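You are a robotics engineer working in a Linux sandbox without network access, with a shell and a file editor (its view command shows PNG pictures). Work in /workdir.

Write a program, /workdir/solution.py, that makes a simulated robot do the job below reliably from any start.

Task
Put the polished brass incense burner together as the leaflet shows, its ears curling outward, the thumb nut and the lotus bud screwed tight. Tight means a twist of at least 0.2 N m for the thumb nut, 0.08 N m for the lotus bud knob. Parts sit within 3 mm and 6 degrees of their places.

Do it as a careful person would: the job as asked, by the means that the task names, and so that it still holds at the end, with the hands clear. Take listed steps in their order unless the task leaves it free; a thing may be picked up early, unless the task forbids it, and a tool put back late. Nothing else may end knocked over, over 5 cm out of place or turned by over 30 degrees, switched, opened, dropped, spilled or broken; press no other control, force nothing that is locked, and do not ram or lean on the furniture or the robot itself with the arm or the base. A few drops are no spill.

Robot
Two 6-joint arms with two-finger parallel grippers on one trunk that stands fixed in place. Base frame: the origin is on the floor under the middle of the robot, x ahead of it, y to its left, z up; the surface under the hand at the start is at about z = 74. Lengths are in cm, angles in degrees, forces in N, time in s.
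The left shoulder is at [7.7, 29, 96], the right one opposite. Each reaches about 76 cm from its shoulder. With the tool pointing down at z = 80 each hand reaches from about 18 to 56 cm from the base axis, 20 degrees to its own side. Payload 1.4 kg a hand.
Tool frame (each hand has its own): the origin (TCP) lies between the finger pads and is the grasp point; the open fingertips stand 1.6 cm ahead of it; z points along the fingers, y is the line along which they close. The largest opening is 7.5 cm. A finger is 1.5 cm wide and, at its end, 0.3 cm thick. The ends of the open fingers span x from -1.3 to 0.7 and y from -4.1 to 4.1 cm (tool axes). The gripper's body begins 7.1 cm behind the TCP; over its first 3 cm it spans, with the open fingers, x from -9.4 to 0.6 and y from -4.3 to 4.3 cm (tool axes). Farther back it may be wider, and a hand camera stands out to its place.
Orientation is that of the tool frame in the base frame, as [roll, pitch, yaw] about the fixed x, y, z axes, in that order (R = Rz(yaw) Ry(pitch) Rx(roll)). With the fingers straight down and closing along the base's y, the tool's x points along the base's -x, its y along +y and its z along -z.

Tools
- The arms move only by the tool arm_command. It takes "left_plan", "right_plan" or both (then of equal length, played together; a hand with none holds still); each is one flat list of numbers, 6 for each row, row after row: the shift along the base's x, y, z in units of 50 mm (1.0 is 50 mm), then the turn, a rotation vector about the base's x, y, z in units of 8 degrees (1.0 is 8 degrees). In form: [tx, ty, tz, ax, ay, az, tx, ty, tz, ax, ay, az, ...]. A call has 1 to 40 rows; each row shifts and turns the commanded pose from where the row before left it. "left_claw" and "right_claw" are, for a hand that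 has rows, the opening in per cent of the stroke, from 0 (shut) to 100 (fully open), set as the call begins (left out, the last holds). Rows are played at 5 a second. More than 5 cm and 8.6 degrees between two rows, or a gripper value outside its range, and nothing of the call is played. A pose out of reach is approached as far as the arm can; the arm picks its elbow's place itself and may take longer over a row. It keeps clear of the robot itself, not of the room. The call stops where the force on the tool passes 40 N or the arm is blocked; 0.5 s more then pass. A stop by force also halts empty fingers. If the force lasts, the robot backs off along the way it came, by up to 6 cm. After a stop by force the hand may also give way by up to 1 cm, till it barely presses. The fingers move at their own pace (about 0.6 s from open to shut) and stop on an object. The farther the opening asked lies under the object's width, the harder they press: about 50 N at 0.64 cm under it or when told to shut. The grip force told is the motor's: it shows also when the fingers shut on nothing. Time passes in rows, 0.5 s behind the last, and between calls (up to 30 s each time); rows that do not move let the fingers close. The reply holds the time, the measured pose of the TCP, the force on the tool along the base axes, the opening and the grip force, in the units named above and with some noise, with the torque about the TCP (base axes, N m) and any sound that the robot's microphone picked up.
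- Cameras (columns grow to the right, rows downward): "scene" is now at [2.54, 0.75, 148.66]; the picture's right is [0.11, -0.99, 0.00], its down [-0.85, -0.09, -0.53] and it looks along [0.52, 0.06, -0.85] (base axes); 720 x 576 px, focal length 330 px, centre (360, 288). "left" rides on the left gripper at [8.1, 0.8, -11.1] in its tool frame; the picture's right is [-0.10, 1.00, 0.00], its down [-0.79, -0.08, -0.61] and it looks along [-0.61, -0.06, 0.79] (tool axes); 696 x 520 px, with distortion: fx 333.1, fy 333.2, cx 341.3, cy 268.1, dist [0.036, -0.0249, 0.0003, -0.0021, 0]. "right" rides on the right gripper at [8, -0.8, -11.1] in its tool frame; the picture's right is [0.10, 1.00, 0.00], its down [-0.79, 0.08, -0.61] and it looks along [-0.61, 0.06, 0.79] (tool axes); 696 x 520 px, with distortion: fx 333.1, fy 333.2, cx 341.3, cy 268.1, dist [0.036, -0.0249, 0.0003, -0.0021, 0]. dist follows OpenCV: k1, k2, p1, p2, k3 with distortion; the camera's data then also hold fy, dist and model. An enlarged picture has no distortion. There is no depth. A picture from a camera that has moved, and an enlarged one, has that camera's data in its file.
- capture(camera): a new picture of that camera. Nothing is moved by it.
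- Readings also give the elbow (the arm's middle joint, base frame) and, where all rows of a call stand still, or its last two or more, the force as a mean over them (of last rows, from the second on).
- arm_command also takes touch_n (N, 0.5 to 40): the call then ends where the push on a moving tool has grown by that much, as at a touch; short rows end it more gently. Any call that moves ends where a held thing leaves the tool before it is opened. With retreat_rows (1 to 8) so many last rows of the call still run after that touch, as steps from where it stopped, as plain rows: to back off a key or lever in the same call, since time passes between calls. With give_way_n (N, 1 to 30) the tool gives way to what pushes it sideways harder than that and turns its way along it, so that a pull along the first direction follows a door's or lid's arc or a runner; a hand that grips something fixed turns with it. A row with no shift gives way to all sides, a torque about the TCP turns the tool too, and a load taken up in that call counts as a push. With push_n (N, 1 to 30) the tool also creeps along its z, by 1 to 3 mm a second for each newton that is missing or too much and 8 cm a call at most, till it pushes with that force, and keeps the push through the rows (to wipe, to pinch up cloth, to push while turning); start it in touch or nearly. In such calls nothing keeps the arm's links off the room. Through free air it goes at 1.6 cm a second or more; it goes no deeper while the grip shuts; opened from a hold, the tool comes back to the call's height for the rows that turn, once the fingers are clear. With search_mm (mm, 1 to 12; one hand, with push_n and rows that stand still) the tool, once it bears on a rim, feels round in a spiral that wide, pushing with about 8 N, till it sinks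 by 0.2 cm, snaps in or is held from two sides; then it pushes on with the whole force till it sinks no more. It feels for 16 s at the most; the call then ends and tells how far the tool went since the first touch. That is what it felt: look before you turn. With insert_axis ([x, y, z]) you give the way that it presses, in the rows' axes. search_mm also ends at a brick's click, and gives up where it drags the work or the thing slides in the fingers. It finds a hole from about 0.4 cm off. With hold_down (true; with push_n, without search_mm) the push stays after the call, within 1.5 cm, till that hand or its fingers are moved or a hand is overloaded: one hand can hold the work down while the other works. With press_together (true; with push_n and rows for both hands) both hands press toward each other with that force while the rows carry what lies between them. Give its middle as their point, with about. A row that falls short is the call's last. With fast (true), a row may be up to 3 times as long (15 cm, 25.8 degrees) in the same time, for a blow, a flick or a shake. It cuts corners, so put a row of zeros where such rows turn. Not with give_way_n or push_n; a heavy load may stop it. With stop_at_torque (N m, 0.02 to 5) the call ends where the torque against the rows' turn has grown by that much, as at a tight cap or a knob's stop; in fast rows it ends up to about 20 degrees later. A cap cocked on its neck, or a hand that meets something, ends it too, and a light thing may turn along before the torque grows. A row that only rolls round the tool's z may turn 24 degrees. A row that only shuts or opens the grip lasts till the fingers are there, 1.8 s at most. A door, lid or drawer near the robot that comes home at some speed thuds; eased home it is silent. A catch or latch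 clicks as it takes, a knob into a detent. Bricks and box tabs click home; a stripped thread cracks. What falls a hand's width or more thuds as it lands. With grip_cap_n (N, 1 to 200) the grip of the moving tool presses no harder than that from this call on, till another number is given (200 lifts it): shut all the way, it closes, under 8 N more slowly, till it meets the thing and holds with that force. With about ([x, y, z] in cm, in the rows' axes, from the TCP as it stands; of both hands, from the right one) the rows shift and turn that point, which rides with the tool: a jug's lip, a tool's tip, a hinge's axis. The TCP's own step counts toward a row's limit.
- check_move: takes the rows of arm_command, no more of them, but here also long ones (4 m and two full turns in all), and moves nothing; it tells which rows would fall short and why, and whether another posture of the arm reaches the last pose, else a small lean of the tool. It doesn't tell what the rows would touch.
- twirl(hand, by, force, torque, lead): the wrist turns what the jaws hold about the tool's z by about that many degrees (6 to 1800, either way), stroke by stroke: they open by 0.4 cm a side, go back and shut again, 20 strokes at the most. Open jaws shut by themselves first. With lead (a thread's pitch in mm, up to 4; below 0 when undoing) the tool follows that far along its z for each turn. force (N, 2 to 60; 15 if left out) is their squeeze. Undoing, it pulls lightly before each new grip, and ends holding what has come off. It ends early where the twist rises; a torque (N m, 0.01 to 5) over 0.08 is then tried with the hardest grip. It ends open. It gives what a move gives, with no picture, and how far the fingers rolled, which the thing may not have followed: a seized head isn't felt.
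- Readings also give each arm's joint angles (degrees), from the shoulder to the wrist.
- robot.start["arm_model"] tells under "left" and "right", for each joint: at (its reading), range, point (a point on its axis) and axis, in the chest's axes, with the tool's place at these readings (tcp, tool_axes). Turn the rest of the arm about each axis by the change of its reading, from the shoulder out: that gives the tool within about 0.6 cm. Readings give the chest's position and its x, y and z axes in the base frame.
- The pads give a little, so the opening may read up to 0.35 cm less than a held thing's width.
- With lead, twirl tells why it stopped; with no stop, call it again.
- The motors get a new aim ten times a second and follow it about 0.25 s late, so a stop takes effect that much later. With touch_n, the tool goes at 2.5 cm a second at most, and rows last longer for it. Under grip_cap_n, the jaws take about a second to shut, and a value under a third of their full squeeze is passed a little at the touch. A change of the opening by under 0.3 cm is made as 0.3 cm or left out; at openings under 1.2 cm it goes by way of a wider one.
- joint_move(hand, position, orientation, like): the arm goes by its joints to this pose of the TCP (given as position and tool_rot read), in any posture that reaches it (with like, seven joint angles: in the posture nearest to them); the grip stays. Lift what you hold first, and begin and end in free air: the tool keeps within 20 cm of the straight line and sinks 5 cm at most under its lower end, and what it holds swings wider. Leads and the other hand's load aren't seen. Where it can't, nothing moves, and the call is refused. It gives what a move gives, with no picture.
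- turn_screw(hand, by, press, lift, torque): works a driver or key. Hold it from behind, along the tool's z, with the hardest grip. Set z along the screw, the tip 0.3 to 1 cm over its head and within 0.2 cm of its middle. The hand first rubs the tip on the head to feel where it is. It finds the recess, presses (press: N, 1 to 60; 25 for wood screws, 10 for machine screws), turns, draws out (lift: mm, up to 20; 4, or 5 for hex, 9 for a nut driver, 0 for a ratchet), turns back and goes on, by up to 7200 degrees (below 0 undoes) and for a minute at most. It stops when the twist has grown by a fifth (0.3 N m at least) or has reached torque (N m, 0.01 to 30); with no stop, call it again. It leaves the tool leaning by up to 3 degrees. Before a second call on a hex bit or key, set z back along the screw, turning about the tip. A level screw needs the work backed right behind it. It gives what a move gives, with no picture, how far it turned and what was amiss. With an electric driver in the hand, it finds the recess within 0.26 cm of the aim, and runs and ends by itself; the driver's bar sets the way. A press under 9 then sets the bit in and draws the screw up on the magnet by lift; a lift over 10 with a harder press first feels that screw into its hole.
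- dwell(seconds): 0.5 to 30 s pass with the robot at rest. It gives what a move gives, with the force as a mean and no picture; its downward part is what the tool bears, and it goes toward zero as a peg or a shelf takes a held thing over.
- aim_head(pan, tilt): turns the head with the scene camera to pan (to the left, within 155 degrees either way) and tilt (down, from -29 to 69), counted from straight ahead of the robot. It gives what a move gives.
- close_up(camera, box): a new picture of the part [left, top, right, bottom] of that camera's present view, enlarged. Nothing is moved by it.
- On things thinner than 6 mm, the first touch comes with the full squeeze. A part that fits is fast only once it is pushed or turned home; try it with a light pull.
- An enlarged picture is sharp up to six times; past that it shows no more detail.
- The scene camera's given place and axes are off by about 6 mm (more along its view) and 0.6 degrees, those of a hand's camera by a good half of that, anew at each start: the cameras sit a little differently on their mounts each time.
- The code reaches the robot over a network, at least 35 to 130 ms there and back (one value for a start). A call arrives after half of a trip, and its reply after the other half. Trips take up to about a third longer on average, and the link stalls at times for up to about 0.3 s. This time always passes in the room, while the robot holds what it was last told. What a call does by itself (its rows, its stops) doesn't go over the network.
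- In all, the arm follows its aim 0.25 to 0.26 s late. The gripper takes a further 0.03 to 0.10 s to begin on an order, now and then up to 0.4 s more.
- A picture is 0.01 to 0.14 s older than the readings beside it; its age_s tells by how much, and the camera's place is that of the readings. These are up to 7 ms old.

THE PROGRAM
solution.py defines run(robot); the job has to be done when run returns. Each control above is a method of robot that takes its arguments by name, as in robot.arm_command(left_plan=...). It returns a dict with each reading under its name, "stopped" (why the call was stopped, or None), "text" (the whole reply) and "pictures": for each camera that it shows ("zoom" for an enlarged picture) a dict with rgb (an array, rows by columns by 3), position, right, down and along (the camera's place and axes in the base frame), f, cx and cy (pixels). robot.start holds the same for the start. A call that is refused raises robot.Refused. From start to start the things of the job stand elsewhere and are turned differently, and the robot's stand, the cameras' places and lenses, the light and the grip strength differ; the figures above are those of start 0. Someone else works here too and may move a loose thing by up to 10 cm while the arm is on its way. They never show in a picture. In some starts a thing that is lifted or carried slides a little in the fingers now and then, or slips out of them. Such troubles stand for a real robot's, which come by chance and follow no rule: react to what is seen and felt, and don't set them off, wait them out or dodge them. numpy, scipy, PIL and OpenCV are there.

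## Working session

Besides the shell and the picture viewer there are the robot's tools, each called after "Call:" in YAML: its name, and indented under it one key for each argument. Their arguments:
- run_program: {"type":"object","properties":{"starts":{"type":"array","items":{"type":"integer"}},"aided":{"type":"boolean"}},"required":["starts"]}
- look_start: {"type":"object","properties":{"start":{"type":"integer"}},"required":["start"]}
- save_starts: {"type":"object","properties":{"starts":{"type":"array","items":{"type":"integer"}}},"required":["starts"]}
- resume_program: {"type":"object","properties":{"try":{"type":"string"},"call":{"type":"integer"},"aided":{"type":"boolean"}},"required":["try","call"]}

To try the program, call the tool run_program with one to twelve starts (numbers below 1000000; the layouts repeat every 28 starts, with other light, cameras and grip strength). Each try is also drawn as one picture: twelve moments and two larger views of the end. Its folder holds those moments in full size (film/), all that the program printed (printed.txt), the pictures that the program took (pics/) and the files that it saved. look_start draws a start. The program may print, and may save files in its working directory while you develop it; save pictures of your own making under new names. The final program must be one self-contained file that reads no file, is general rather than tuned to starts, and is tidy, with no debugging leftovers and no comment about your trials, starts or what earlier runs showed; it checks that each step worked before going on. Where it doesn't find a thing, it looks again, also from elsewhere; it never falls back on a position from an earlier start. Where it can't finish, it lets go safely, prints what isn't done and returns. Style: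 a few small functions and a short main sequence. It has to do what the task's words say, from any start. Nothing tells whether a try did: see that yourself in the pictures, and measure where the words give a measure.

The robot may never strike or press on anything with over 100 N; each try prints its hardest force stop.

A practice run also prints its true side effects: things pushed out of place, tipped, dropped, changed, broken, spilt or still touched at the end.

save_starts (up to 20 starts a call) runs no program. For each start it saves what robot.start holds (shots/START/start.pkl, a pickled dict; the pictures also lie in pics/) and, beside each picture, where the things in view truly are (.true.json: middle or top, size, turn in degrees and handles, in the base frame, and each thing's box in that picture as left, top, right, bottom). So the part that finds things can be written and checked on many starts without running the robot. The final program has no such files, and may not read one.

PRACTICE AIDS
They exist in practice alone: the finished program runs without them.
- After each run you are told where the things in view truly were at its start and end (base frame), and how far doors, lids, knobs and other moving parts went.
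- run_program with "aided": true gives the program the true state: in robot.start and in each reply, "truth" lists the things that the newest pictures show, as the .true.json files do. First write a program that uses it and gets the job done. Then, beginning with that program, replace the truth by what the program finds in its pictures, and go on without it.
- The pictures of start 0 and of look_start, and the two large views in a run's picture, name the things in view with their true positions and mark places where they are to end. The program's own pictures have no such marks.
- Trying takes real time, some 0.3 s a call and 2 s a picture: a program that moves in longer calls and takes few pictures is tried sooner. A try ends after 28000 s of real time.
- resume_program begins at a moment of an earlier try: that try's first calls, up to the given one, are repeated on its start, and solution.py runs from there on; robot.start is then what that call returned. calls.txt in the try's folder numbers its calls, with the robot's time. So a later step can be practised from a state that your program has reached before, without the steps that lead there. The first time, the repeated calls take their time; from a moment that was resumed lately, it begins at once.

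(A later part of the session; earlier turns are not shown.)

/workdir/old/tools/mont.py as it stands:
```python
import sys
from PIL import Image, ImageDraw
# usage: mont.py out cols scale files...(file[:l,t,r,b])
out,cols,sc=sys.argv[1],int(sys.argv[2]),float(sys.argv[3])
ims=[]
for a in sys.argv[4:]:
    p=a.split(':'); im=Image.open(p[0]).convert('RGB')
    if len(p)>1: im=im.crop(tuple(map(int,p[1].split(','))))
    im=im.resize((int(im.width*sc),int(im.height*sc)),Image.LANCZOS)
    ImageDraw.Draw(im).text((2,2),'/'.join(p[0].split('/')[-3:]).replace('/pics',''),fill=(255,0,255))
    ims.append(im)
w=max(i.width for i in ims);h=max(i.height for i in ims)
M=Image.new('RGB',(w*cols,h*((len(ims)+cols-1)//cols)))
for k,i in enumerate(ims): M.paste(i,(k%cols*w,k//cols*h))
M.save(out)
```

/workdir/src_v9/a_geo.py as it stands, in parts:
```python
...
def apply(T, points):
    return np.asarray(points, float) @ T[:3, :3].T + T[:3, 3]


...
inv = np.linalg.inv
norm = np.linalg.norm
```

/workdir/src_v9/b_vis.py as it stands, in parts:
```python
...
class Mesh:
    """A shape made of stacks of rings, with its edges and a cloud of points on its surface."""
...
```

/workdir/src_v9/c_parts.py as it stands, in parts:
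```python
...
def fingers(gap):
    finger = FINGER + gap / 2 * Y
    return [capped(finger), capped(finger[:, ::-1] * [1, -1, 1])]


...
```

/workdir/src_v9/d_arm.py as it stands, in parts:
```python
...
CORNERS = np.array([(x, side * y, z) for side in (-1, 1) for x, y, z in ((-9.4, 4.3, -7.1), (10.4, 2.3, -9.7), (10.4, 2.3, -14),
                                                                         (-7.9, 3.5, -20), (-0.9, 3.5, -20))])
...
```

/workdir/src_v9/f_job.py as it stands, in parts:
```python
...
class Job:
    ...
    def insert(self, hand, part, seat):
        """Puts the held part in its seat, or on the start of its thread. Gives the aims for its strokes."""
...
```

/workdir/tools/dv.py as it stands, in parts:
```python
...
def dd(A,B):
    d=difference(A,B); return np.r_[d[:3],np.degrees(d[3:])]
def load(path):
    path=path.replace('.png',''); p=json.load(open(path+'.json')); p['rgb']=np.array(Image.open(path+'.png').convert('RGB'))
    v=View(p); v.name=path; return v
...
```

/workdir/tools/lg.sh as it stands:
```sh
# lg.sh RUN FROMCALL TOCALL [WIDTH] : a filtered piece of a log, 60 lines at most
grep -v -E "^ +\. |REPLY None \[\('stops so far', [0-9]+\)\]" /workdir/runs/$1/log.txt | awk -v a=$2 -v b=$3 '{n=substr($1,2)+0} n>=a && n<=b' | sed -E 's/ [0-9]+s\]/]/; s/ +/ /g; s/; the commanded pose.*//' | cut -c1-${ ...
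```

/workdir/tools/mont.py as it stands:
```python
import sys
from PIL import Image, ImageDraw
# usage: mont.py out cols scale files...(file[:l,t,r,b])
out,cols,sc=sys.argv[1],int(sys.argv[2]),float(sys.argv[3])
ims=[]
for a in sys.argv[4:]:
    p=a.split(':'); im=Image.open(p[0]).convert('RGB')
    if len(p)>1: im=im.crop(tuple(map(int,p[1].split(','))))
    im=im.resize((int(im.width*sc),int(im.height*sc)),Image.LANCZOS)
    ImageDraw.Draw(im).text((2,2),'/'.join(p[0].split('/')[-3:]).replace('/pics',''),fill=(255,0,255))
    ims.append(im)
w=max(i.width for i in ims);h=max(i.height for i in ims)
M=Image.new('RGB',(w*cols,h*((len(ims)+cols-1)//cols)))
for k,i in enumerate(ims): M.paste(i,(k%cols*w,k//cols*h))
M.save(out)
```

```bash
cd /workdir; cat src/b_vis.py; ls runs/048_start30 | head -60 | tr '\n' ' '; sed -n 145,170p runs/048_start30/calls.txt | cut -c1-200
```

```text
# Shapes and pictures

def lathe(profile, n=48):
    a = np.arange(n) * 2 * np.pi / n
    return np.array([np.c_[r * np.cos(a), r * np.sin(a), np.full(n, z)] for r, z in profile])


def capped(rings):
    rings = np.array(rings, float)
    return np.array([rings[0] * 0 + rings[0].mean(0), *rings, rings[-1] * 0 + rings[-1].mean(0)])


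def box(x, y, z0, z1, at=0.0):
    return capped([[(at + i * x / 2, j * y / 2, z) for i, j in ((1, 1), (-1, 1), (-1, -1), (1, -1))] for z in (z0, z1)])


class Mesh:
    """A shape made of stacks of rings, with its edges and a cloud of points on its surface."""

    def __init__(self, *stacks):
        self.stacks, faces, edges = stacks, [], []
        for P in stacks:
            Q = np.roll(P, -1, 1)
            N = unit(np.cross(Q[1:] - P[:-1], P[1:] - Q[:-1]))
            faces += [np.stack(t, 2).reshape(-1, 3, 3) for t in ((P[:-1], Q[:-1], Q[1:]), (P[:-1], Q[1:], P[1:]))]
            edges += [np.stack(e, 2).reshape(-1, 4, 3) for e in
                      ((P[1:-1], Q[1:-1], N[:-1], N[1:]), (P[:-1], P[1:], np.roll(N, 1, 1), N))]
        self.faces, self.edges = np.concatenate(faces), np.concatenate(edges)
        self.sharp = (self.edges[:, 2] * self.edges[:, 3]).sum(1) < 0.8
        points = np.linspace(self.edges[:, 0], self.edges[:, 1], 12).reshape(-1, 3)
        self.cloud = points[np.unique(np.round(points / 0.8), axis=0, return_index=True)[1]]
        self.middle, extent = (points.min(0) + points.max(0)) / 2, np.ptp(points, axis=0)
        self.size, self.breadth = extent.max(), max(extent[:2].min(), 2.5)


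class Body:
    def __init__(self, mesh, T=None):
        self.mesh, self.T, self.mover = mesh, T, self

    def cloud(self):
        return apply(self.T, self.mesh.cloud)

    def middle(self):
        return apply(self.T, self.mesh.middle)


class Rider:
    """A shape that rides with the camera of a view: the fingers, or what they hold."""

    def __init__(self, view, mesh, T):
        self.mover, self.mesh, self.offset = view, mesh, inv(view.T) @ T

    @property
    def T(self):
        return self.mover.T @ self.offset


class View:
    """A picture without distortion and the pose T of its camera."""

    def __init__(self, picture):
        U, _, V = np.linalg.svd(np.array([picture[k] for k in ("right", "down", "along")], float).T)
        self.read = self.T = pose(picture["position"], U @ V)
        self.f, self.centre = picture["f"], np.array([picture["cx"], picture["cy"]]) - 0.5
        self.rgb = np.asarray(picture["rgb"]).astype(np.float32)
        self.size = np.array(self.rgb.shape[1::-1])
        r, g, b = cv2.split(cv2.GaussianBlur(self.rgb, (0, 0), 1.0) + 14)
        self.features = np.dstack([np.sqrt(r + g + b) / 12, 1.3 * (g - b) / (g + b), 1.3 * (r - g) / (r + g)])
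        self.maps = {}

    def pixels(self, points):
        return self.centre + self.f * ((points - self.T[:3, 3]) @ self.T[:3, :2]) / self.depth(points)[..., None]

    def depth(self, points):
        return np.maximum((points - self.T[:3, 3]) @ self.T[:3, 2], 0.5)

    def at_height(self, pixels, z):
        rays = (pixels - self.centre) / self.f @ self.T[:3, :2].T + self.T[:3, 2]
        return self.T[:3, 3] + rays * (z - self.T[2, 3]) / np.minimum(rays[..., 2:], -0.01)

    def normals(self, points, directions):
        d = unit(self.pixels(points + 0.01 * directions) - self.pixels(points))
        return np.c_[-d[:, 1], d[:, 0]]

    def unhidden(self, points, faces):
        """Which points lie in the picture and behind none of the triangles."""
        uv, t, z = self.pixels(points), self.pixels(faces), self.depth(faces)
        seen = ((uv > 4) & (uv < self.size - 5)).all(1)
        e1, e2 = t[:, 1] - t[:, 0], t[:, 2] - t[:, 0]
        area = e1[:, 0] * e2[:, 1] - e1[:, 1] * e2[:, 0]
        front = (area < -1e-3) & (z.min(1) > 1)
        t, z, e1, e2, area = t[front], z[front], e1[front], e2[front], area[front]
        low, high, u, v = t.min(1), t.max(1), uv[:, :1], uv[:, 1:]
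        i, j = np.nonzero((u >= low[:, 0]) & (u <= high[:, 0]) & (v >= low[:, 1]) & (v <= high[:, 1]))
        d = uv[i] - t[j, 0]
        a = (d[:, 0] * e2[j, 1] - d[:, 1] * e2[j, 0]) / area[j]
        b = (e1[j, 0] * d[:, 1] - e1[j, 1] * d[:, 0]) / area[j]
        nearness = (1 - a - b) / z[j, 0] + a / z[j, 1] + b / z[j, 2]
        seen[i[(a > -1e-3) & (b > -1e-3) & (a + b < 1.001) & (nearness * (self.depth(points)[i] - 0.15) > 1)]] = False
        return seen

    def edge_maps(self, shrink):
        """Edge strength in eight directions, in the picture shrunk by that factor."""
        if shrink not in self.maps:
            small = cv2.resize(self.features, None, fx=1 / shrink, fy=1 / shrink, interpolation=cv2.INTER_AREA)
            gy, gx = np.gradient(small, axis=(0, 1))
            s = [norm(gx * np.cos(a) + gy * np.sin(a), axis=2) for a in np.arange(8) * np.pi / 8]
            s = np.array([cv2.GaussianBlur((e / (e + 0.05)).astype(np.float32), (0, 0), 0.7) for e in s])
            self.maps[shrink] = np.pad(s - 0.7 * np.roll(s, 4, 0), ((0, 0), (64, 64), (64, 64)))
        return self.maps[shrink]


def visible(view, body, others, count=600):
    """Points along those edges of the body that the view should show, and their directions, in the body's frame."""
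    a, b, n1, n2 = body.mesh.edges.transpose(1, 0, 2)
    ray = apply(inv(body.T), view.T[:3, 3]) - a
    front1, front2 = (ray * n1).sum(1) > 0, (ray * n2).sum(1) > 0
    drawn = (front1 != front2) | (body.mesh.sharp & front1)
    a, b = a[drawn], b[drawn]
    length = norm(view.pixels(apply(body.T, a)) - view.pixels(apply(body.T, b)), axis=1)
    total = np.cumsum(length)
    at = np.arange(1, total[-1], max(3.0, total[-1] / count))
    i = np.searchsorted(total, at)
    points = b[i] + (a - b)[i] * ((total[i] - at) / length[i])[:, None]
    faces = np.concatenate([apply(o.T, o.mesh.faces) for o in {body, *others}])
    seen = view.unhidden(apply(body.T, points), faces)
    return points[seen], unit(b - a)[i][seen]


def nearest_edges(view, body, points, directions, reach):
    """For each point: its pixel, its normal, and the offset and strength of the likeliest edge within reach pixels."""
    world = apply(body.T, points)
    uv, n = view.pixels(world), view.normals(world, directions @ body.T[:3, :3].T)
    t = np.arange(-int(reach) - 3, int(reach) + 4)
    line, along = uv[:, None] + t[:, None] * n[:, None], 1.5 * n[:, None, ::-1] * [1, -1]
    f = sum(cv2.remap(view.features, np.float32(line + k * along), None, cv2.INTER_LINEAR, borderMode=cv2.BORDER_REPLICATE)
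            for k in (-1, 0, 1)) / 3
    s = norm(f[:, 2:] - f[:, :-2], axis=2)
    s, t = s / (s + 0.08), t[2:-2]
    a, b, c = s[:, :-2], s[:, 1:-1], s[:, 2:]
    merit = b * ((b >= a) & (b > c)) * np.exp(-(t / reach) ** 2)
    i, k = np.arange(len(s)), merit.argmax(1)
    a, b, c = a[i, k], b[i, k], c[i, k]
    offset = t[k] + np.clip(0.5 * (c - a) / (2 * b - a - c + 1e-9), -0.5, 0.5)
    return uv, n, offset, np.where(merit[i, k] > 0, np.clip((b - 0.15) / 0.45, 0, 1), 0)


def doubt(across, up, tilt, yaw):
    return np.r_[across, across, up, np.radians([tilt, tilt, yaw])]


class Match:
    """From how many edge points the pictures (rows) show of the bodies (columns), and how many they should."""

    def __init__(self, shown, expected):
        self.share, self.support = shown.sum() / (expected.sum() + 3), (shown - 0.4 * expected).sum()
        self.of_views, self.of_bodies = (shown.sum(axis) / (expected.sum(axis) + 3) for axis in (1, 0))


def fit(views, bodies, loose, others=(), reaches=(16, 8, 4, 2.5)):
    """Moves the loose bodies and views, given as {thing: doubt}, till the bodies' edges match the pictures."""
    index = {thing: slice(6 * i, 6 * i + 6) for i, thing in enumerate(loose)}
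    first = [thing.T for thing in loose]
    prior = np.concatenate(list(loose.values())) ** -2.0
    for reach in reaches:
        pairs = [(i, j, view, body, *visible(view, body, [*bodies, *others])) for i, view in enumerate(views)
                 for j, body in enumerate(bodies) if {view, body.mover} & index.keys() and body.mover is not view]
        for _ in range(4):
            H, g = np.diag(prior), prior * np.concatenate([difference(thing.T, T) for thing, T in zip(loose, first)])
            counts = np.zeros((2, len(views), len(bodies)))
            for i, j, view, body, points, directions in (pair for pair in pairs if len(pair[-1]) > 3):
                uv, n, offset, strength = nearest_edges(view, body, points, directions, reach)
                world = apply(body.T, points)
                G = np.c_[view.f * n, -((uv - view.centre) * n).sum(1)] @ view.T[:3, :3].T / view.depth(world)[:, None]
                J = np.zeros((len(world), len(g)))
                for thing, sign in ((body.mover, 1), (view, -1)):
                    if thing in index:
                        J[:, index[thing]] = sign * np.c_[G, np.cross(world - thing.T[:3, 3], G)]
                weight = strength / (reach ** 2 + (2.5 * offset) ** 2)
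                H, g = H + J.T @ (J * weight[:, None]), g + J.T @ (weight * offset)
                counts[:, i, j] = strength[np.abs(offset) < 1.5].sum(), len(points)
            step = np.linalg.solve(H, g)
            for thing in loose:
                thing.T = nudged(thing.T, step[index[thing]])
    return Match(*counts)


def best_fit(views, bodies, thing, guesses, leeway, others, reaches):
    """Fits one of the views or bodies where it is, then from one guess after the other till one matches clearly. Keeps the best."""
    first, tries = thing.T, []
    for thing.T in chain([first, first], guesses):
        tries.append((fit(views, bodies, {thing: leeway}, others, reaches if tries else reaches[-2:]), thing.T))
        if tries[-1][0].share > 0.7:
            break
    match, thing.T = max(tries, key=lambda t: t[0].support + 25 * (t is tries[0]))
    dbg('   guesses', np.round([t[0].share for t in tries], 2), np.round([t[0].support for t in tries]), level=2)  # dbg
    return match


def outline(view, bodies, others):
    """Points along the bodies' edges that the view should show, and their directions."""
    edges = [(body.T, *visible(view, body, [*bodies, *others], 200)) for body in bodies]
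    return np.concatenate([np.stack([apply(T, points), directions @ T[:3, :3].T]) for T, points, directions in edges], axis=1)


def best_shift(view, body, edges, radius):
    """How well edges near the body match at best when they are shifted across the view by up to radius cm, and that shift."""
    scale = view.f / view.depth(body.middle())
    shrink = max(1, round(scale * radius / 40 + 0.5), round(scale * body.mesh.size / 130))
    if edges.shape[1] < 10:
        return 0.0, np.zeros(3)
    n, pixels = view.normals(*edges), np.clip(view.pixels(edges[0]), 0, view.size - shrink - 1)
    bins = np.round(np.arctan2(n[:, 1], n[:, 0]) * 8 / np.pi).astype(int) % 8
    maps, r = view.edge_maps(shrink), int(scale * radius / shrink) + 1
    corners = ((pixels + 0.5) / shrink).astype(int) + 64 - r
    score = sum(maps[b, v:v + 2 * r + 1, u:u + 2 * r + 1] for b, (u, v) in zip(bins, corners)) / (len(bins) + 10)
    v, u = np.unravel_index(score.argmax(), score.shape)
    return float(score.max()), view.T[:3, :2] @ [u - r, v - r] * shrink / scale


def likeliest(view, body, poses, others, radius):
    """The poses, each shifted to where the body's edges match best, the likeliest first."""
    bodies = [Body(body.mesh, T) for T in poses]
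    matches = [(*best_shift(view, body, outline(view, [body], others), radius), body.T) for body in bodies]
    return [pose(shift) @ T for _, shift, T in sorted(matches, key=lambda match: -match[0])]
calls.txt ck_bowl.pkl ck_plinth.pkl ck_stem.pkl ck_survey.pkl d001_survey.jpg d001_survey.pkl d002_look_plinth.jpg d002_look_plinth.pkl d003_look_plinth.jpg d003_look_plinth.pkl d004_survey.jpg d004_survey.pkl d005_look_plinth.jpg d005_look_plinth.pkl d006_look_plinth.jpg d006_look_plinth.pkl d007_survey.jpg d007_survey.pkl d008_look_stem.jpg d008_look_stem.pkl d009_look_stem.jpg d009_look_stem.pkl d010_observe_stem.jpg d010_observe_stem.pkl d011_observe_stem.jpg d011_observe_stem.pkl d012_observe_stem.jpg d012_observe_stem.pkl d013_observe_stem.jpg d013_observe_stem.pkl d014_look_bowl.jpg d014_look_bowl.pkl d015_look_bowl.jpg d015_look_bowl.pkl d016_observe_bowl.jpg d016_observe_bowl.pkl d017_observe_bowl.jpg d017_observe_bowl.pkl d018_observe_bowl.jpg d018_observe_bowl.pkl d019_observe_bowl.jpg d019_observe_bowl.pkl d020_look_thumb_nut.jpg d020_look_thumb_nut.pkl d021_look_thumb_nut.jpg d021_look_thumb_nut.pkl d022_look_thumb_nut.jpg d022_look_thumb_nut.pkl d023_observe_thumb_nut.jpg d023_observe_thumb_nut.pkl d024_observe_thumb_nut.jpg d024_observe_thumb_nut.pkl d025_observe_thumb_nut.jpg d025_observe_thumb_nut.pkl d026_observe_thumb_nut.jpg d026_observe_thumb_nut.pkl d027_observe_thumb_nut.jpg d027_observe_thumb_nut.pkl d028_observe_thumb_nut.jpg 145 440.8 s close_up
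146 445.9 s arm_command
147 449.6 s arm_command
148 453.4 s arm_command
149 453.5 s close_up
150 453.6 s close_up
151 457.2 s arm_command
152 458.4 s arm_command
153 464.5 s arm_command
154 465.4 s arm_command
155 467.2 s arm_command
156 470.2 s arm_command
157 473.5 s arm_command
158 475.1 s arm_command
159 476.2 s arm_command
160 482.3 s arm_command
161 483.2 s arm_command
162 484.8 s arm_command
163 487.8 s arm_command
164 491.2 s arm_command
165 492.7 s arm_command
166 494.3 s dwell
167 496.0 s arm_command
168 499.8 s arm_command
169 506.6 s arm_command
170 515.2 s arm_command
```

```bash
cd /workdir; ls runs/048_start30/*.jpg | sed -n 20,34p; python3 tools/mont.py v/m.jpg 2 0.62 runs/048_start30/d02[02378]_*.jpg runs/048_start30/d030*.jpg
```

```text
runs/048_start30/d020_look_thumb_nut.jpg
runs/048_start30/d021_look_thumb_nut.jpg
runs/048_start30/d022_look_thumb_nut.jpg
runs/048_start30/d023_observe_thumb_nut.jpg
runs/048_start30/d024_observe_thumb_nut.jpg
runs/048_start30/d025_observe_thumb_nut.jpg
runs/048_start30/d026_observe_thumb_nut.jpg
runs/048_start30/d027_observe_thumb_nut.jpg
runs/048_start30/d028_observe_thumb_nut.jpg
runs/048_start30/d029_survey.jpg
runs/048_start30/d030_observe_thumb_nut.jpg
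runs/048_start30/d031_survey.jpg
runs/048_start30/d032_observe_thumb_nut.jpg
runs/048_start30/d033_survey.jpg
runs/048_start30/d034_observe_thumb_nut.jpg
```

View /workdir/v/m.jpg

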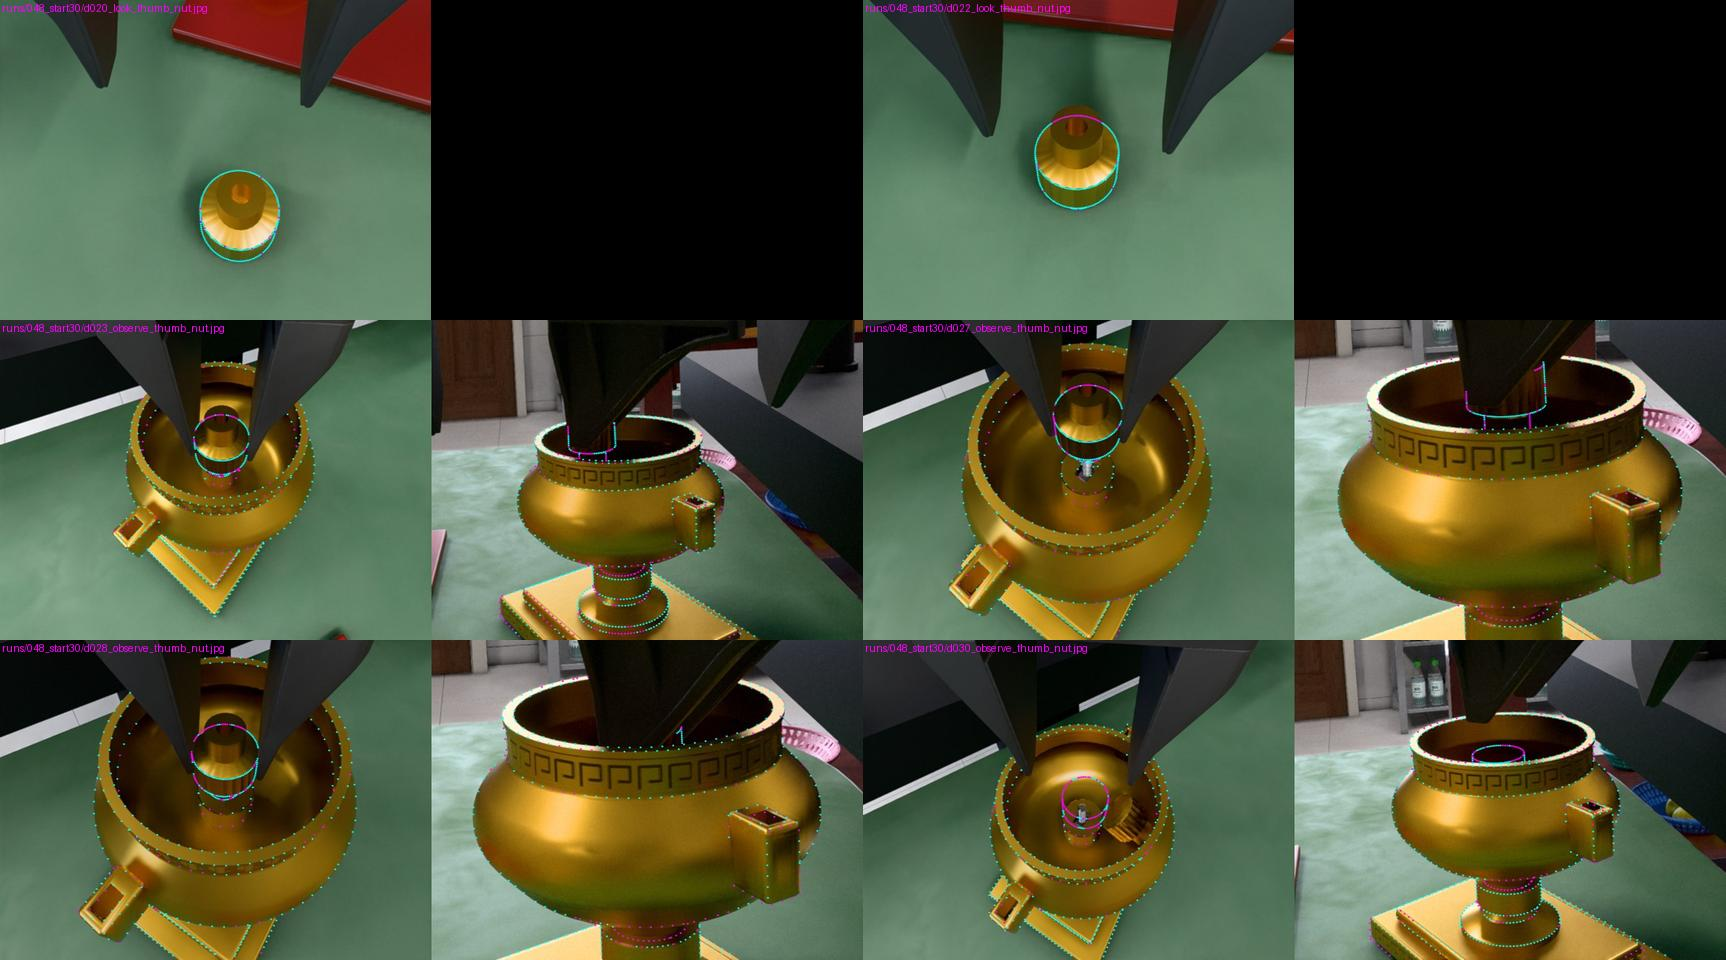

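```bash
cd /workdir; cat tools/dv.py tools/tone.py tools/ed.py tools/ck.py tools/build.py | head -120; ls runs | tail -40 | tr '\n' ' '; df -h /workdir | tail -1
```

```text
import json,pickle,glob,os,sys,time
from PIL import Image
for _f in sorted(glob.glob('/workdir/src/[a-w]_*.py')):
    exec(compile(open(_f).read(),_f,'exec'))
np.set_printoptions(suppress=True,linewidth=200,precision=2)
def readpose(r,s): return pose(r[s+'_position'],Rot.from_euler('xyz',r[s+'_tool_rot'],degrees=True).as_matrix())
def dd(A,B):
    d=difference(A,B); return np.r_[d[:3],np.degrees(d[3:])]
def load(path):
    path=path.replace('.png',''); p=json.load(open(path+'.json')); p['rgb']=np.array(Image.open(path+'.png').convert('RGB'))
    v=View(p); v.name=path; return v
def draw(view,bodies,blockers=(),sc=1,flip=False):
    im=cv2.resize(view.rgb.astype(np.uint8),None,fx=sc,fy=sc,interpolation=cv2.INTER_CUBIC)
    for b in bodies:
        P,D=visible(view,b,[*bodies,*blockers],500)[:2]
        if len(P)<1: continue
        uv,n,o,s=nearest_edges(view,b,P,D,2.5)
        for p,oo,ss in zip(uv,o,s):
            cv2.circle(im,tuple(np.round(((p+.5)*sc-.5)*16).astype(int)),14,(0,255,255) if abs(oo)<1.5 and ss>.3 else (255,0,255),-1,cv2.LINE_AA,4)
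    return np.ascontiguousarray(im[::-1,::-1]) if flip else im
def mont(ims,cols,out='/workdir/v/a.png',sc=1):
    h=max(i.shape[0] for i in ims);w=max(i.shape[1] for i in ims)
    M=np.zeros((h*((len(ims)+cols-1)//cols),w*cols,3),np.uint8)
    for k,i in enumerate(ims): M[k//cols*h:k//cols*h+i.shape[0],k%cols*w:k%cols*w+i.shape[1]]=i
    if sc!=1: M=cv2.resize(M,None,fx=sc,fy=sc,interpolation=cv2.INTER_AREA)
    Image.fromarray(M).save(out)
def at(x,y,z,yaw=0): return pose([x,y,z],turn(Z,yaw))
import builtins
builtins.dbg=lambda *a,level=1: print(*a)
builtins.dbg_view=lambda *a: None
class _F: pass
def dviews(path):
    """views and body poses of a dNNN pickle"""
    path=glob.glob(path+'*.pkl')[0]; d=pickle.load(open(path,'rb')); run=os.path.dirname(path); out=[]
    js=[(f,json.load(open(f))) for f in sorted(glob.glob(run+'/pics/*zoom.json'))]
    for T,read,f,c,call,fg in d['views']:
        name=min(js,key=lambda j:norm(np.array(j[1]['position'])-read[:3,3])+abs(j[1]['f']-f)+norm(np.array([j[1]['cx'],j[1]['cy']])-.5-c))[0]
        v=load(name[:-5]); v.T=T; out.append(v)
        if fg: v.fingers=Body(Mesh(*fingers(fg[1])),fg[0]); v.gap=fg[1]
    return out,dict(d['bodies'])
"""tone.py RUN:CALL.. : shows locate on these"""
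import sys; sys.path.insert(0,'/workdir/tools')
from cases import *
builtins.dbg=lambda *a,level=1: print(*a)
ims=[]
for a in sys.argv[1:]:
    run,call=a.split(':'); c=[c for c in cases(run) if c[1]['call']==int(call)][0]
    own,side,part,fixed,held,steady,rec=setup(*c); t=time.time(); m=locate(own,side,part,fixed,held,1.3 if steady else 4)
    print(a,round(time.time()-t),m.of_views,m.of_bodies,dd(rec['part'],part.T),dd(rec['side'],side.T)); ims+=show(own,side,part,fixed)
mont(ims,2,sc=0.85)
def sub(f,a,b):
    s=open('/workdir/src/'+f).read(); assert s.count(a)==1,(f,a,s.count(a)); open('/workdir/src/'+f,'w').write(s.replace(a,b))
def between(f,a,b,new):
    s=open('/workdir/src/'+f).read(); i=s.index(a); j=s.index(b,i) if b else len(s); open('/workdir/src/'+f,'w').write(s[:i]+new+s[j:])
import sys; sys.path.insert(0,'/workdir/tools')
from tplan import *
import pickle as _pickle
_CALLS=[0]; src=open('/workdir/src/x_dbg.py').read(); exec(src[src.index('def restore'):src.index('_NAMES = ')])
def ck(name): return restore(None,pickle.load(open(f'/workdir/runs/{name}.pkl','rb')))
"""build.py final | dev MAIN.py [checkpoint.pkl]"""
import sys,glob,base64
src=''.join(open(f).read() for f in sorted(glob.glob('/workdir/src/[a-w]_*.py')))
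if sys.argv[1]=='final':
    src=''.join(l for l in src.splitlines(True) if not l.rstrip().endswith('# dbg'))
else:
    src+=open('/workdir/src/x_dbg.py').read()
    if len(sys.argv)>3:
        import pickle; print('resume at call',pickle.load(open(sys.argv[3],'rb'))['call'])
        src+=f"import base64\nSTATE=_pickle.loads(base64.b64decode({base64.b64encode(open(sys.argv[3],'rb').read())!r}))\n"
    else: src+='STATE=None\n'
    src+=open(sys.argv[2]).read()
compile(src,'solution.py','exec'); open('/workdir/solution.py','w').write(src)
032_start0 033_start0 034_start0 035_start0 036_start0 037_start14 037_start15 037_start16 037_start17 037_start18 037_start19 037_start20 037_start21 038_start16 039_start16 040_start16 041_start0 042_start16 043_start16 044_start0 045_start0 046_start0 047_start22 047_start23 047_start24 047_start25 047_start26 047_start27 047_start44 047_start49 048_start28 048_start29 048_start30 048_start31 048_start32 048_start33 048_start35 048_start38 048_start40 048_start44 /dev/vda        252G  5.8G   76G   8% /
```

```bash
cd /workdir; sh tools/lg.sh 048_start35 0 60 190; grep -n "REPLY stopped\|force" runs/048_start31/log.txt | head -5 | cut -c1-250
```

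```text
[7] survey 76 [('plinth', [53.0, 16.0, 79.0, 1.0]), ('stem', [44.0, 42.0, 77.0, 1.0]), ('bowl', [65.0, 45.0, 79.0, 0.95]), ('thumb ', [55.0, -17.0, 76.0, 1.0]), ('first ', [61.0, -6.0, 78.0,
[8] calibrate left [ 0.42 -0.37 0.43]
[9] calibrate right [ 0.2 -0.23 -0.34]
[9] CHECKPOINT survey call 9
[9] plan plinth 1.2 left 0 use 0 [-18 57 46 72 9 58] [-60 47 66 58 1 4] [28. -8. 74.] [0. 0. 1.]
[12] look plinth 0.84 jump [ 2.82 5.83 -0.04 -2.72 -2.89 -0. ] part [52.63 15.61 79.04] [ 0. -0. 1.] -0.0 
[12] plan plinth 1.2 left 0 use 0 [-27 57 46 74 6 51] [-69 47 65 61 -3 -4] [28. -8. 74.] [0. 0. 1.]
[14] look plinth 0.8 jump [-1.04 0.65 0.01 0.26 -0.15 -0.12] part [52.63 15.61 79.04] [ 0. -0. 1.] -0.0 
[14] plan plinth 1.2 left 0 use 0 [-25 57 45 72 10 52] [-69 45 69 55 -3 -5] [28. -8. 74.] [0. 0. 1.]
[16] look plinth 0.76 jump [ 0.21 0.01 -0. -0.53 0.51 0.4 ] part [52.63 15.61 79.04] [ 0. -0. 1.] -0.0 
[18] grip plinth 0.68 54.7 [ 0.08 0.08 -0.3 0.18 -0.15 0.1 ]
[21] drag [-0.19 0.11 -0.14 0.08 0.15 0.48] [-0.04 -0.06 0. ]
[24] drag [-0.02 -0.03 0.63 2.71 1.35 -0.08] [ 0.32 -1.61 0. ]
[34] survey 72 [('plinth', [22.0, -11.0, 79.0, 1.0]), ('stem', [44.0, 42.0, 77.0, 1.0]), ('bowl', [65.0, 45.0, 79.0, 0.95]), ('thumb ', [55.0, -17.0, 76.0, 1.0]), ('first ', [61.0, -6.0, 78.
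[34] plan plinth 1.2 right 0 use 0 [44 37 93 70 -6 16] [40 47 73 79 -5 13] [28. -8. 74.] [0. 0. 1.]
[37] look plinth 0.75 jump [ 1.69 -1.14 0.43 -4.11 2.95 2.37] part [ 22.22 -10.5 79.02] [-0. -0. 1.] -0.0 
[37] plan plinth 1.2 right 0 use 0 [ 46 32 100 62 -8 20] [41 42 82 71 -7 17] [28. -8. 74.] [0. 0. 1.]
[39] look plinth 0.81 jump [-0.02 -0.33 -0.08 -0.19 0.02 -0.27] part [ 22.22 -10.5 79.02] [-0. -0. 1.] -0.0 
[41] grip plinth 1.2 54.6 [-0.02 -0.04 0.01 0.2 -0.11 -0.5 ]
[44] drag [-0.11 0.24 0.25 -0.07 1.83 -1.57] [ 1.02 -0.63 0. ]
[47] drag [ 0.07 -0.12 0.23 -0.94 0.92 1.83] [-0.02 0.94 0. ]
[57] survey 67 [('plinth', [29.0, -9.0, 79.0, 1.0]), ('stem', [44.0, 42.0, 77.0, 1.0]), ('bowl', [65.0, 45.0, 79.0, 0.95]), ('thumb ', [55.0, -17.0, 76.0, 1.0]), ('first ', [61.0, -6.0, 78.0
[57] CHECKPOINT plinth call 57
[57] plan stem 1.2 left 0 use 0 [ 8 40 80 53 -7 -22] [-69 49 61 64 -3 -6] [29. -9. 76.] [0. 0. 1.]
[60] look stem 0.26 jump [ 2.8 -2.35 2.58 -0.14 -0.07 5.53] part [44.24 42.52 76.82] [-0.32 -0.47 0.82] -0.157 
[60] TROUBLE the stem is not where it was
201:[233 1103s] REPLY stopped in row 17 (right hand): the torque grew by the amount asked; the commanded pose is now the measured one [('stopped in row 17 (right hand)', 'the torque grew by the amount asked; the commanded pose is now the measured one
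203:[240 1118s] REPLY stopped in row 3 (right hand): the torque grew by the amount asked; the commanded pose is now the measured one [('stopped in row 3 (right hand)', 'the torque grew by the amount asked; the commanded pose is now the measured one')
205:[247 1131s] REPLY stopped in row 4 (right hand): the torque grew by the amount asked; the commanded pose is now the measured one [('stopped in row 4 (right hand)', 'the torque grew by the amount asked; the commanded pose is now the measured one')
260:[291 1361s] REPLY stopped in row 9 (left hand): the held thing left the tool; the commanded pose is now the measured one [('stopped in row 9 (left hand)', 'the held thing left the tool; the commanded pose is now the measured one')]
372:[383 1874s] REPLY stopped in row 10 (right hand): the force on the tool passed its limit at 40 N (the readings are from after the stop); the commanded pose is now the measured one [('stopped in row 10 (right hand)', 'the force on the tool passed 
```

```bash
cd /workdir; cat > tools/terr.py <<'E'
import sys; sys.path.insert(0,'/workdir/tools')
from dv import *
# horizontal distance between where the camera is read and where it was found, for each look
for run in sorted(glob.glob('/workdir/runs/04[78]_start*')+glob.glob('/workdir/runs/037_start*')):
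    out=[]
    for f in sorted(glob.glob(run+'/d*_look_*.pkl')+glob.glob(run+'/d*_observe_*.pkl')):
        d=pickle.load(open(f,'rb')); T,read,_,_,call,fg=d['views'][0]
        F=fg[0]; Fr=read@inv(T)@F
        out.append((round(float(norm((F-Fr)[:2,3])),1),round(float((F-Fr)[2,3]),1),os.path.basename(f)[1:14]))
    h=np.array([o[0] for o in out])
    print(run[-11:],'median',np.median(h),'top',sorted(out)[::-1][:3])
E
python3 tools/terr.py | cut -c1-200; sh tools/lg.sh 048_start31 372 400 200 | head -30
```

```text
037_start14 median 1.0 top [(2.2, -0.3, '062_look_lotu'), (2.1, 0.0, '058_look_lotu'), (2.0, 0.1, '059_look_lotu')]
037_start15 median 1.0 top [(2.2, -1.2, '069_observe_l'), (2.1, -1.0, '025_observe_t'), (2.1, -1.0, '024_observe_t')]
037_start16 median 1.5 top [(3.3, -0.6, '004_look_plin'), (3.3, -0.6, '003_look_plin'), (3.2, -0.8, '002_look_plin')]
037_start17 median 0.9 top [(2.3, -0.7, '056_observe_l'), (2.2, -0.6, '055_observe_l'), (2.2, -0.6, '054_observe_l')]
037_start18 median 1.0 top [(2.0, -0.4, '013_observe_s'), (2.0, -0.4, '012_observe_s'), (1.7, -0.2, '002_look_plin')]
037_start19 median 0.35 top [(1.6, -0.1, '017_observe_b'), (1.5, -0.2, '016_observe_b'), (1.5, -0.2, '015_observe_b')]
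037_start20 median 1.2 top [(4.2, -2.1, '002_look_plin'), (2.5, -0.1, '041_observe_s'), (2.3, 0.0, '039_observe_s')]
037_start21 median 0.7 top [(1.4, 0.0, '005_look_stem'), (1.4, -0.4, '002_look_plin'), (1.3, -0.0, '006_look_stem')]
047_start22 median 1.8 top [(2.5, -1.0, '069_observe_l'), (2.5, -1.0, '030_observe_t'), (2.5, -1.1, '032_observe_t')]
047_start23 median 0.7 top [(1.0, 0.3, '006_look_stem'), (0.9, 0.3, '005_look_stem'), (0.9, -0.6, '031_observe_f')]
047_start24 median 1.9 top [(2.4, -0.8, '021_observe_b'), (2.3, -0.4, '014_observe_s'), (2.3, -0.8, '020_observe_b')]
047_start25 median 0.8 top [(1.9, -0.6, '002_look_plin'), (1.8, -0.7, '003_look_plin'), (1.8, -0.8, '009_look_stem')]
047_start26 median 1.0 top [(1.7, -0.6, '046_look_lotu'), (1.6, -0.6, '026_look_firs'), (1.6, -1.0, '019_observe_t')]
047_start27 median 1.2 top [(2.9, -0.6, '038_observe_s'), (2.6, -0.7, '036_observe_s'), (2.5, -0.6, '035_observe_s')]
047_start44 median 2.1 top [(2.1, 4.2, '002_look_plin')]
047_start49 median 0.45 top [(1.1, 0.8, '005_look_stem'), (1.1, 0.7, '006_look_stem'), (1.0, -1.2, '029_look_firs')]
048_start28 median 1.4 top [(2.6, -0.9, '020_observe_t'), (2.4, -0.3, '043_observe_l'), (2.4, -0.4, '021_observe_t')]
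048_start29 median 1.4 top [(2.2, -0.1, '048_look_lotu'), (2.1, -0.2, '049_look_lotu'), (2.1, -0.2, '018_look_thum')]
048_start30 median 1.0 top [(2.2, 0.9, '022_look_thum'), (2.2, 0.9, '021_look_thum'), (2.2, 0.9, '020_look_thum')]
048_start31 median 0.9 top [(1.7, 1.2, '054_look_lotu'), (1.6, 0.1, '037_look_seco'), (1.5, 0.2, '040_look_seco')]
048_start32 median 0.9 top [(2.5, 0.7, '046_look_lotu'), (1.9, -0.4, '031_observe_f'), (1.9, -0.4, '030_observe_f')]
048_start33 median 0.9 top [(2.6, -2.5, '049_look_lotu'), (2.1, -0.9, '055_look_lotu'), (2.0, -1.0, '054_look_lotu')]
048_start35 median 5.7 top [(7.1, 0.5, '027_look_stem'), (6.5, 0.5, '004_look_plin'), (6.4, 0.5, '003_look_plin')]
048_start38 median 0.9 top [(2.0, -0.7, '053_look_lotu'), (1.4, 0.4, '043_look_lid.'), (1.4, 0.4, '042_look_lid.')]
048_start40 median 1.15 top [(4.5, -1.2, '005_look_stem'), (2.7, 0.4, '008_look_stem'), (2.7, 0.4, '007_look_stem')]
048_start44 median 1.0 top [(1.6, 0.6, '038_observe_f'), (1.6, -0.5, '018_observe_b'), (1.4, 0.6, '036_observe_f')]
[372] sink -0.65 [ 0.16 0.12 -0.13 0.14 -0.58 -0.06] 2.52
[373] sink -1.33 [ 0.2 0.08 -0.15 0.24 -0.54 -0.16] 2.52
[377] look lotus bud 0.82 jump [-0.1 -0.11 0.71 -1.04 2.15 0.74] part [ 46.19 -19.92 75.26] [-0.94 -0.34 0.01] 0.004 
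[377] plan lotus bud 0.59 right 1 use 0 [ 13 30 111 8 -5 -2] [ 21 60 70 80 32 -51] [ 41. -30. 74.] [-0. -0.1 1. ]
[380] look lotus bud 0.74 jump [ 0.23 0.12 1.77 -2.3 3.39 -1.36] part [ 46.55 -19.67 75.33] [-0.94 -0.34 0.05] -0.023 
[380] plan lotus bud 1.2 right 1 use 0 [ 11 32 121 -15 -10 -2] [ 19 54 80 67 27 -56] [ 41. -30. 74.] [-0. -0.1 1. ]
[382] look lotus bud 0.63 jump [-0.46 -0.29 0.35 -0.28 0.77 -0.32] part [ 46.56 -19.69 75.27] [-0.94 -0.35 0.02] -0.021 
[383] REPLY stopped in row 10 (right hand): the force on the tool passed its limit at 40 N (the readings are from after the stop)
[383] TROUBLE the right arm was stopped in row 10 (right hand): the force on the tool passed its limit at 40 N (the readings are from after the stop)
[392] burner [ 0.08 -0.09 -0.1 0.91 0.18 -0.19]
[392] survey 54 [('lotus ', [46.0, -19.0, 76.0, -0.0])]
[392] plan lotus bud 0.99 right 1 use 0 [ 13 32 120 -12 -7 1] [ 27 59 73 63 35 -68] [ 46. -25. 74.] [ 0. -0.1 1. ]
[395] look lotus bud 0.69 jump [-0.58 0.5 0.02 0.91 -4.05 -3.13] part [ 46. -19.47 75.72] [-0.96 -0.28 -0. ] -0.014 
[395] plan lotus bud 0.76 right 1 use 0 [ 11 33 114 -3 -9 -3] [ 27 60 71 65 36 -73] [ 46. -25. 74.] [ 0. -0.1 1. ]
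[397] look lotus bud 0.73 jump [ 0.12 -0.07 -0.06 -0.14 0.04 -0. ] part [ 46.01 -19.48 75.72] [-0.96 -0.29 -0. ] -0.022 
[399] grip lotus bud 2.54 51.8 [-0.09 -0.02 0.01 0.17 0.23 0.02]
[400] lift 2.54 [ 0.06 -0.08 0.07 0.12 -0.02 -0.04]
```

```bash
cd /workdir; sh tools/lg.sh 048_start31 350 377 200 | head -30; ls runs/048_start31/*lotus*.jpg | head -12 | tr '\n' ' '; python3 tools/mont.py v/m.jpg 4 0.62 runs/048_start31/d05[0-7]_look*.jpg
```

```text
[351] sink 0.29 [-0.03 0.01 0.3 0.07 0.03 0.09] 2.52
[352] sink -0.3 [ 0.19 0.1 -0.03 0.27 -0.55 0.13] 2.52
[354] observe [0.79 0.76] [0.81 0.63] jump [-0.05 0.03 0.15 -0.13 0.11 0.05] slid [ 0.02 0.01 -0. 0.05 0.32 0.14]
[354] seated [ 0.11 0.13 0.11 0.1 -0.11 0.04] 
[359] observe [0.8 0.78] [0.79 0.65] jump [ 0.05 0.13 -0.08 -0.18 0.1 -0.14] slid 
[359] confirm [ 0.14 0.11 0.06 -0.52 0.22 -0.33] 
[359] CHECKPOINT lid call 359
[359] plan lotus bud 0.93 right 2 use 0 [ 28 60 52 74 -1 -18] [ 16 63 49 79 0 -23] [ 48. -19. 75.] [-0.8 -0.6 0.1]
[363] look lotus bud 0.8 jump [ 0.67 -0.31 -0.94 1.31 -1.42 1.7 ] part [ 43.47 -10.66 75.71] [-0.69 -0.72 -0.01] -0.02 
[363] plan lotus bud 0.6 right 2 use 0 [ 28 57 56 72 -3 -16] [14 59 54 75 -2 -4] [ 48. -19. 75.] [-0.9 -0.3 0.1]
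[365] look lotus bud 0.8 jump [ 0.03 0.02 -0.02 -0.58 -0.3 -0.05] part [ 43.47 -10.67 75.7 ] [-0.69 -0.72 -0.01] -0.024 
[367] grip lotus bud 2.54 52.2 [ 0. 0. -0.03 -0. 0.1 0.06]
[368] lift 2.52 [-0.1 0.45 0.01 -0.25 0.07 -0.19]
[370] sink 1.8 [-0.09 0.04 1.76 0.08 0.15 -0.01] 2.52
[371] sink 0.56 [-0.13 0.02 0.55 -0.09 0.08 -0.2 ] 2.52
[372] sink -0.65 [ 0.16 0.12 -0.13 0.14 -0.58 -0.06] 2.52
[373] sink -1.33 [ 0.2 0.08 -0.15 0.24 -0.54 -0.16] 2.52
[377] look lotus bud 0.82 jump [-0.1 -0.11 0.71 -1.04 2.15 0.74] part [ 46.19 -19.92 75.26] [-0.94 -0.34 0.01] 0.004 
[377] plan lotus bud 0.59 right 1 use 0 [ 13 30 111 8 -5 -2] [ 21 60 70 80 32 -51] [ 41. -30. 74.] [-0. -0.1 1. ]
runs/048_start31/d051_look_lotus_bud.jpg runs/048_start31/d052_look_lotus_bud.jpg runs/048_start31/d053_look_lotus_bud.jpg runs/048_start31/d054_look_lotus_bud.jpg runs/048_start31/d055_look_lotus_bud.jpg runs/048_start31/d057_look_lotus_bud.jpg runs/048_start31/d058_look_lotus_bud.jpg runs/048_start31/d059_look_lotus_bud.jpg runs/048_start31/d060_look_lotus_bud.jpg runs/048_start31/d061_look_lotus_bud.jpg runs/048_start31/d062_observe_lotus_bud.jpg runs/048_start31/d063_observe_lotus_bud.jpg 
```

View /workdir/v/m.jpg

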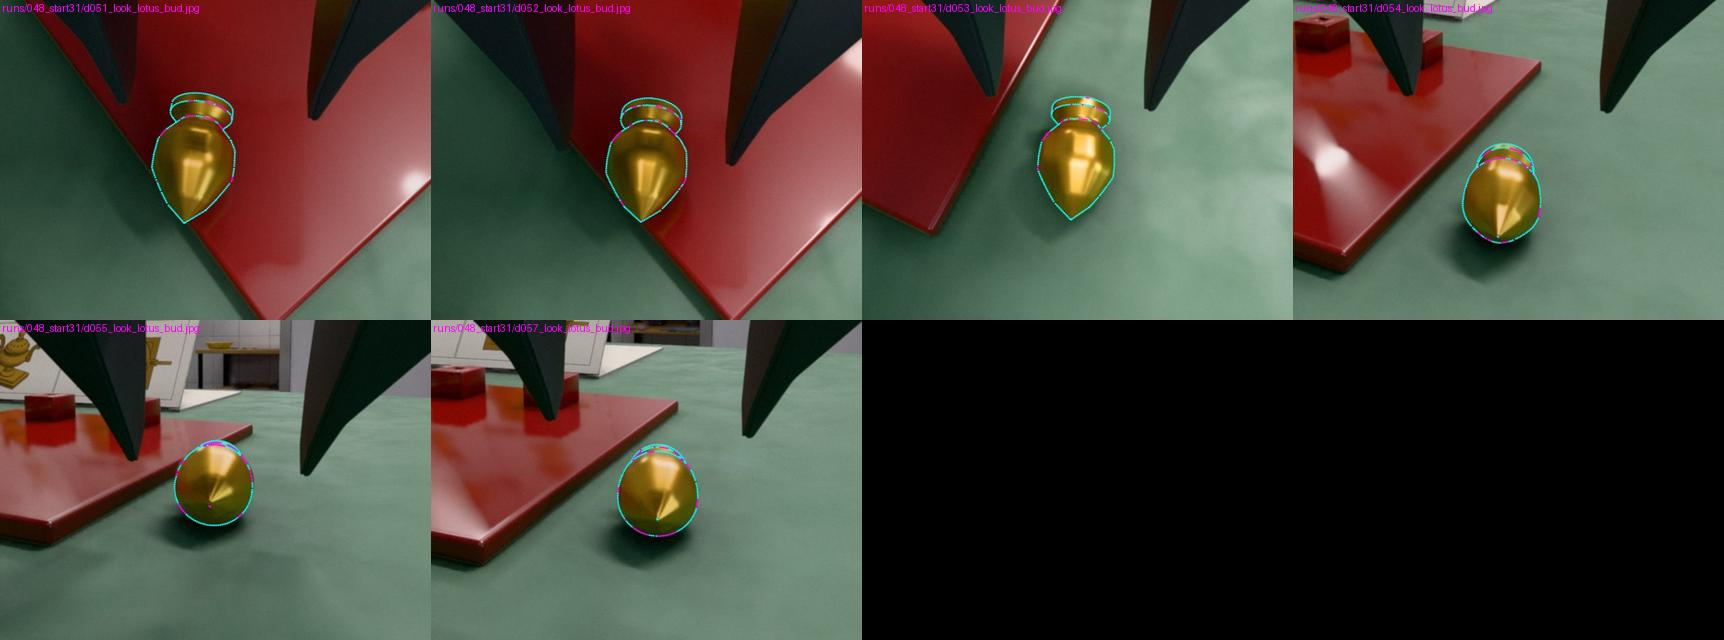

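```bash
cd /workdir; grep -n "^\[38[0-4] " -A1 runs/048_start31/log.txt | cut -c1-700 | head -20; cat > tools/t31.py <<'E'
import sys; sys.path.insert(0,'/workdir/tools')
from dv import *
for n in ('d053','d054','d055','d057','d058'):
    d=pickle.load(open(glob.glob(f'runs/048_start31/{n}*.pkl')[0],'rb')); T,read,_,_,call,fg=d['views'][0]
    F=fg[0]; Fr=read@inv(T)@F; B=d['bodies'][0][1]
    low=lambda F:[round(float(apply(F,m)[:,2].min()),1) for m in (Mesh(*fingers(fg[1])).cloud,CORNERS)]
    print(n,call,'found',F[:3,3],F[:3,2],F[:3,0],'read',Fr[:3,3],'err',dd(Fr,F),low(F),low(Fr))
E
python3 tools/t31.py; sed -n 380,386p runs/048_start31/calls.txt
```

```text
365:[380 1853s] look lotus bud 0.74 jump [ 0.23  0.12  1.77 -2.3   3.39 -1.36] part [ 46.55 -19.67  75.33] [-0.94 -0.34  0.05] -0.023 
366-      . plans [-1.0, 1.2]
367:[380 1859s] plan lotus bud 1.2 right 1 use 0 [ 11  32 121 -15 -10  -2] [ 19  54  80  67  27 -56] [ 41. -30.  74.] [-0.  -0.1  1. ]
368-      .    guesses [0.6  0.58 0.58 0.59 0.62 0.59] [36. 35. 34. 36. 43. 35.]
--
371:[382 1869s] look lotus bud 0.63 jump [-0.46 -0.29  0.35 -0.28  0.77 -0.32] part [ 46.56 -19.69  75.27] [-0.94 -0.35  0.02] -0.021 
372:[383 1874s] REPLY stopped in row 10 (right hand): the force on the tool passed its limit at 40 N (the readings are from after the stop); the commanded pose is now the measured one [('stopped in row 10 (right hand)', 'the force on the tool passed its limit at 40 N (the readings are from after the stop); the commanded pose is now the measured one')]
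373:[383 1874s] TROUBLE the right arm was stopped in row 10 (right hand): the force on the tool passed its limit at 40 N (the readings are from after the stop); the commanded pose is now the measured one
374-      . travel right [ 26. -44.  98.] [-36.   2.  92.  87.  -4.  -5.] [2.1, 2.0, 2.0, 2.0, 2.0, 2.0]
d053 377 found [ 46.33 -19.67  82.28] [-0.07 -0.02 -1.  ] [-0.94 -0.35  0.07] read [ 44.94 -19.75  82.33] err [ 1.39  0.08 -0.05 -2.4  -3.74  2.99] [80.8, 88.7] [80.7, 88.0]
d054 380 found [ 43.22 -20.76  82.22] [ 0.52  0.16 -0.84] [-0.79 -0.28 -0.55] read [ 41.58 -21.03  80.99] err [ 1.64  0.27  1.22 -3.93 -2.42  1.01] [80.7, 84.6] [79.3, 83.6]
d055 382 found [ 44.08 -20.85  78.08] [ 0.62  0.24 -0.75] [-0.71 -0.24 -0.67] read [ 42.91 -20.74  76.47] err [ 1.16 -0.11  1.61 -4.28 -1.49  0.77] [76.6, 78.3] [74.8, 76.6]
d057 395 found [ 41.64 -20.3   80.46] [ 0.68  0.18 -0.71] [-0.69 -0.17 -0.7 ] read [ 41.03 -20.74  78.88] err [ 0.61  0.44  1.58 -3.41 -5.57 -2.54] [79.0, 80.1] [77.2, 79.4]
d058 397 found [ 44.25 -20.11  78.26] [ 0.62  0.19 -0.76] [-0.74 -0.21 -0.65] read [ 43.52 -20.47  76.73] err [ 0.73  0.36  1.53 -3.63 -5.46 -2.6 ] [76.8, 78.9] [75.0, 78.2]
380 1168.3 s close_up
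381 1177.9 s arm_command
382 1178.0 s close_up
383 1182.8 s arm_command
384 1184.6 s arm_command
385 1188.4 s arm_command
386 1193.8 s arm_command
```

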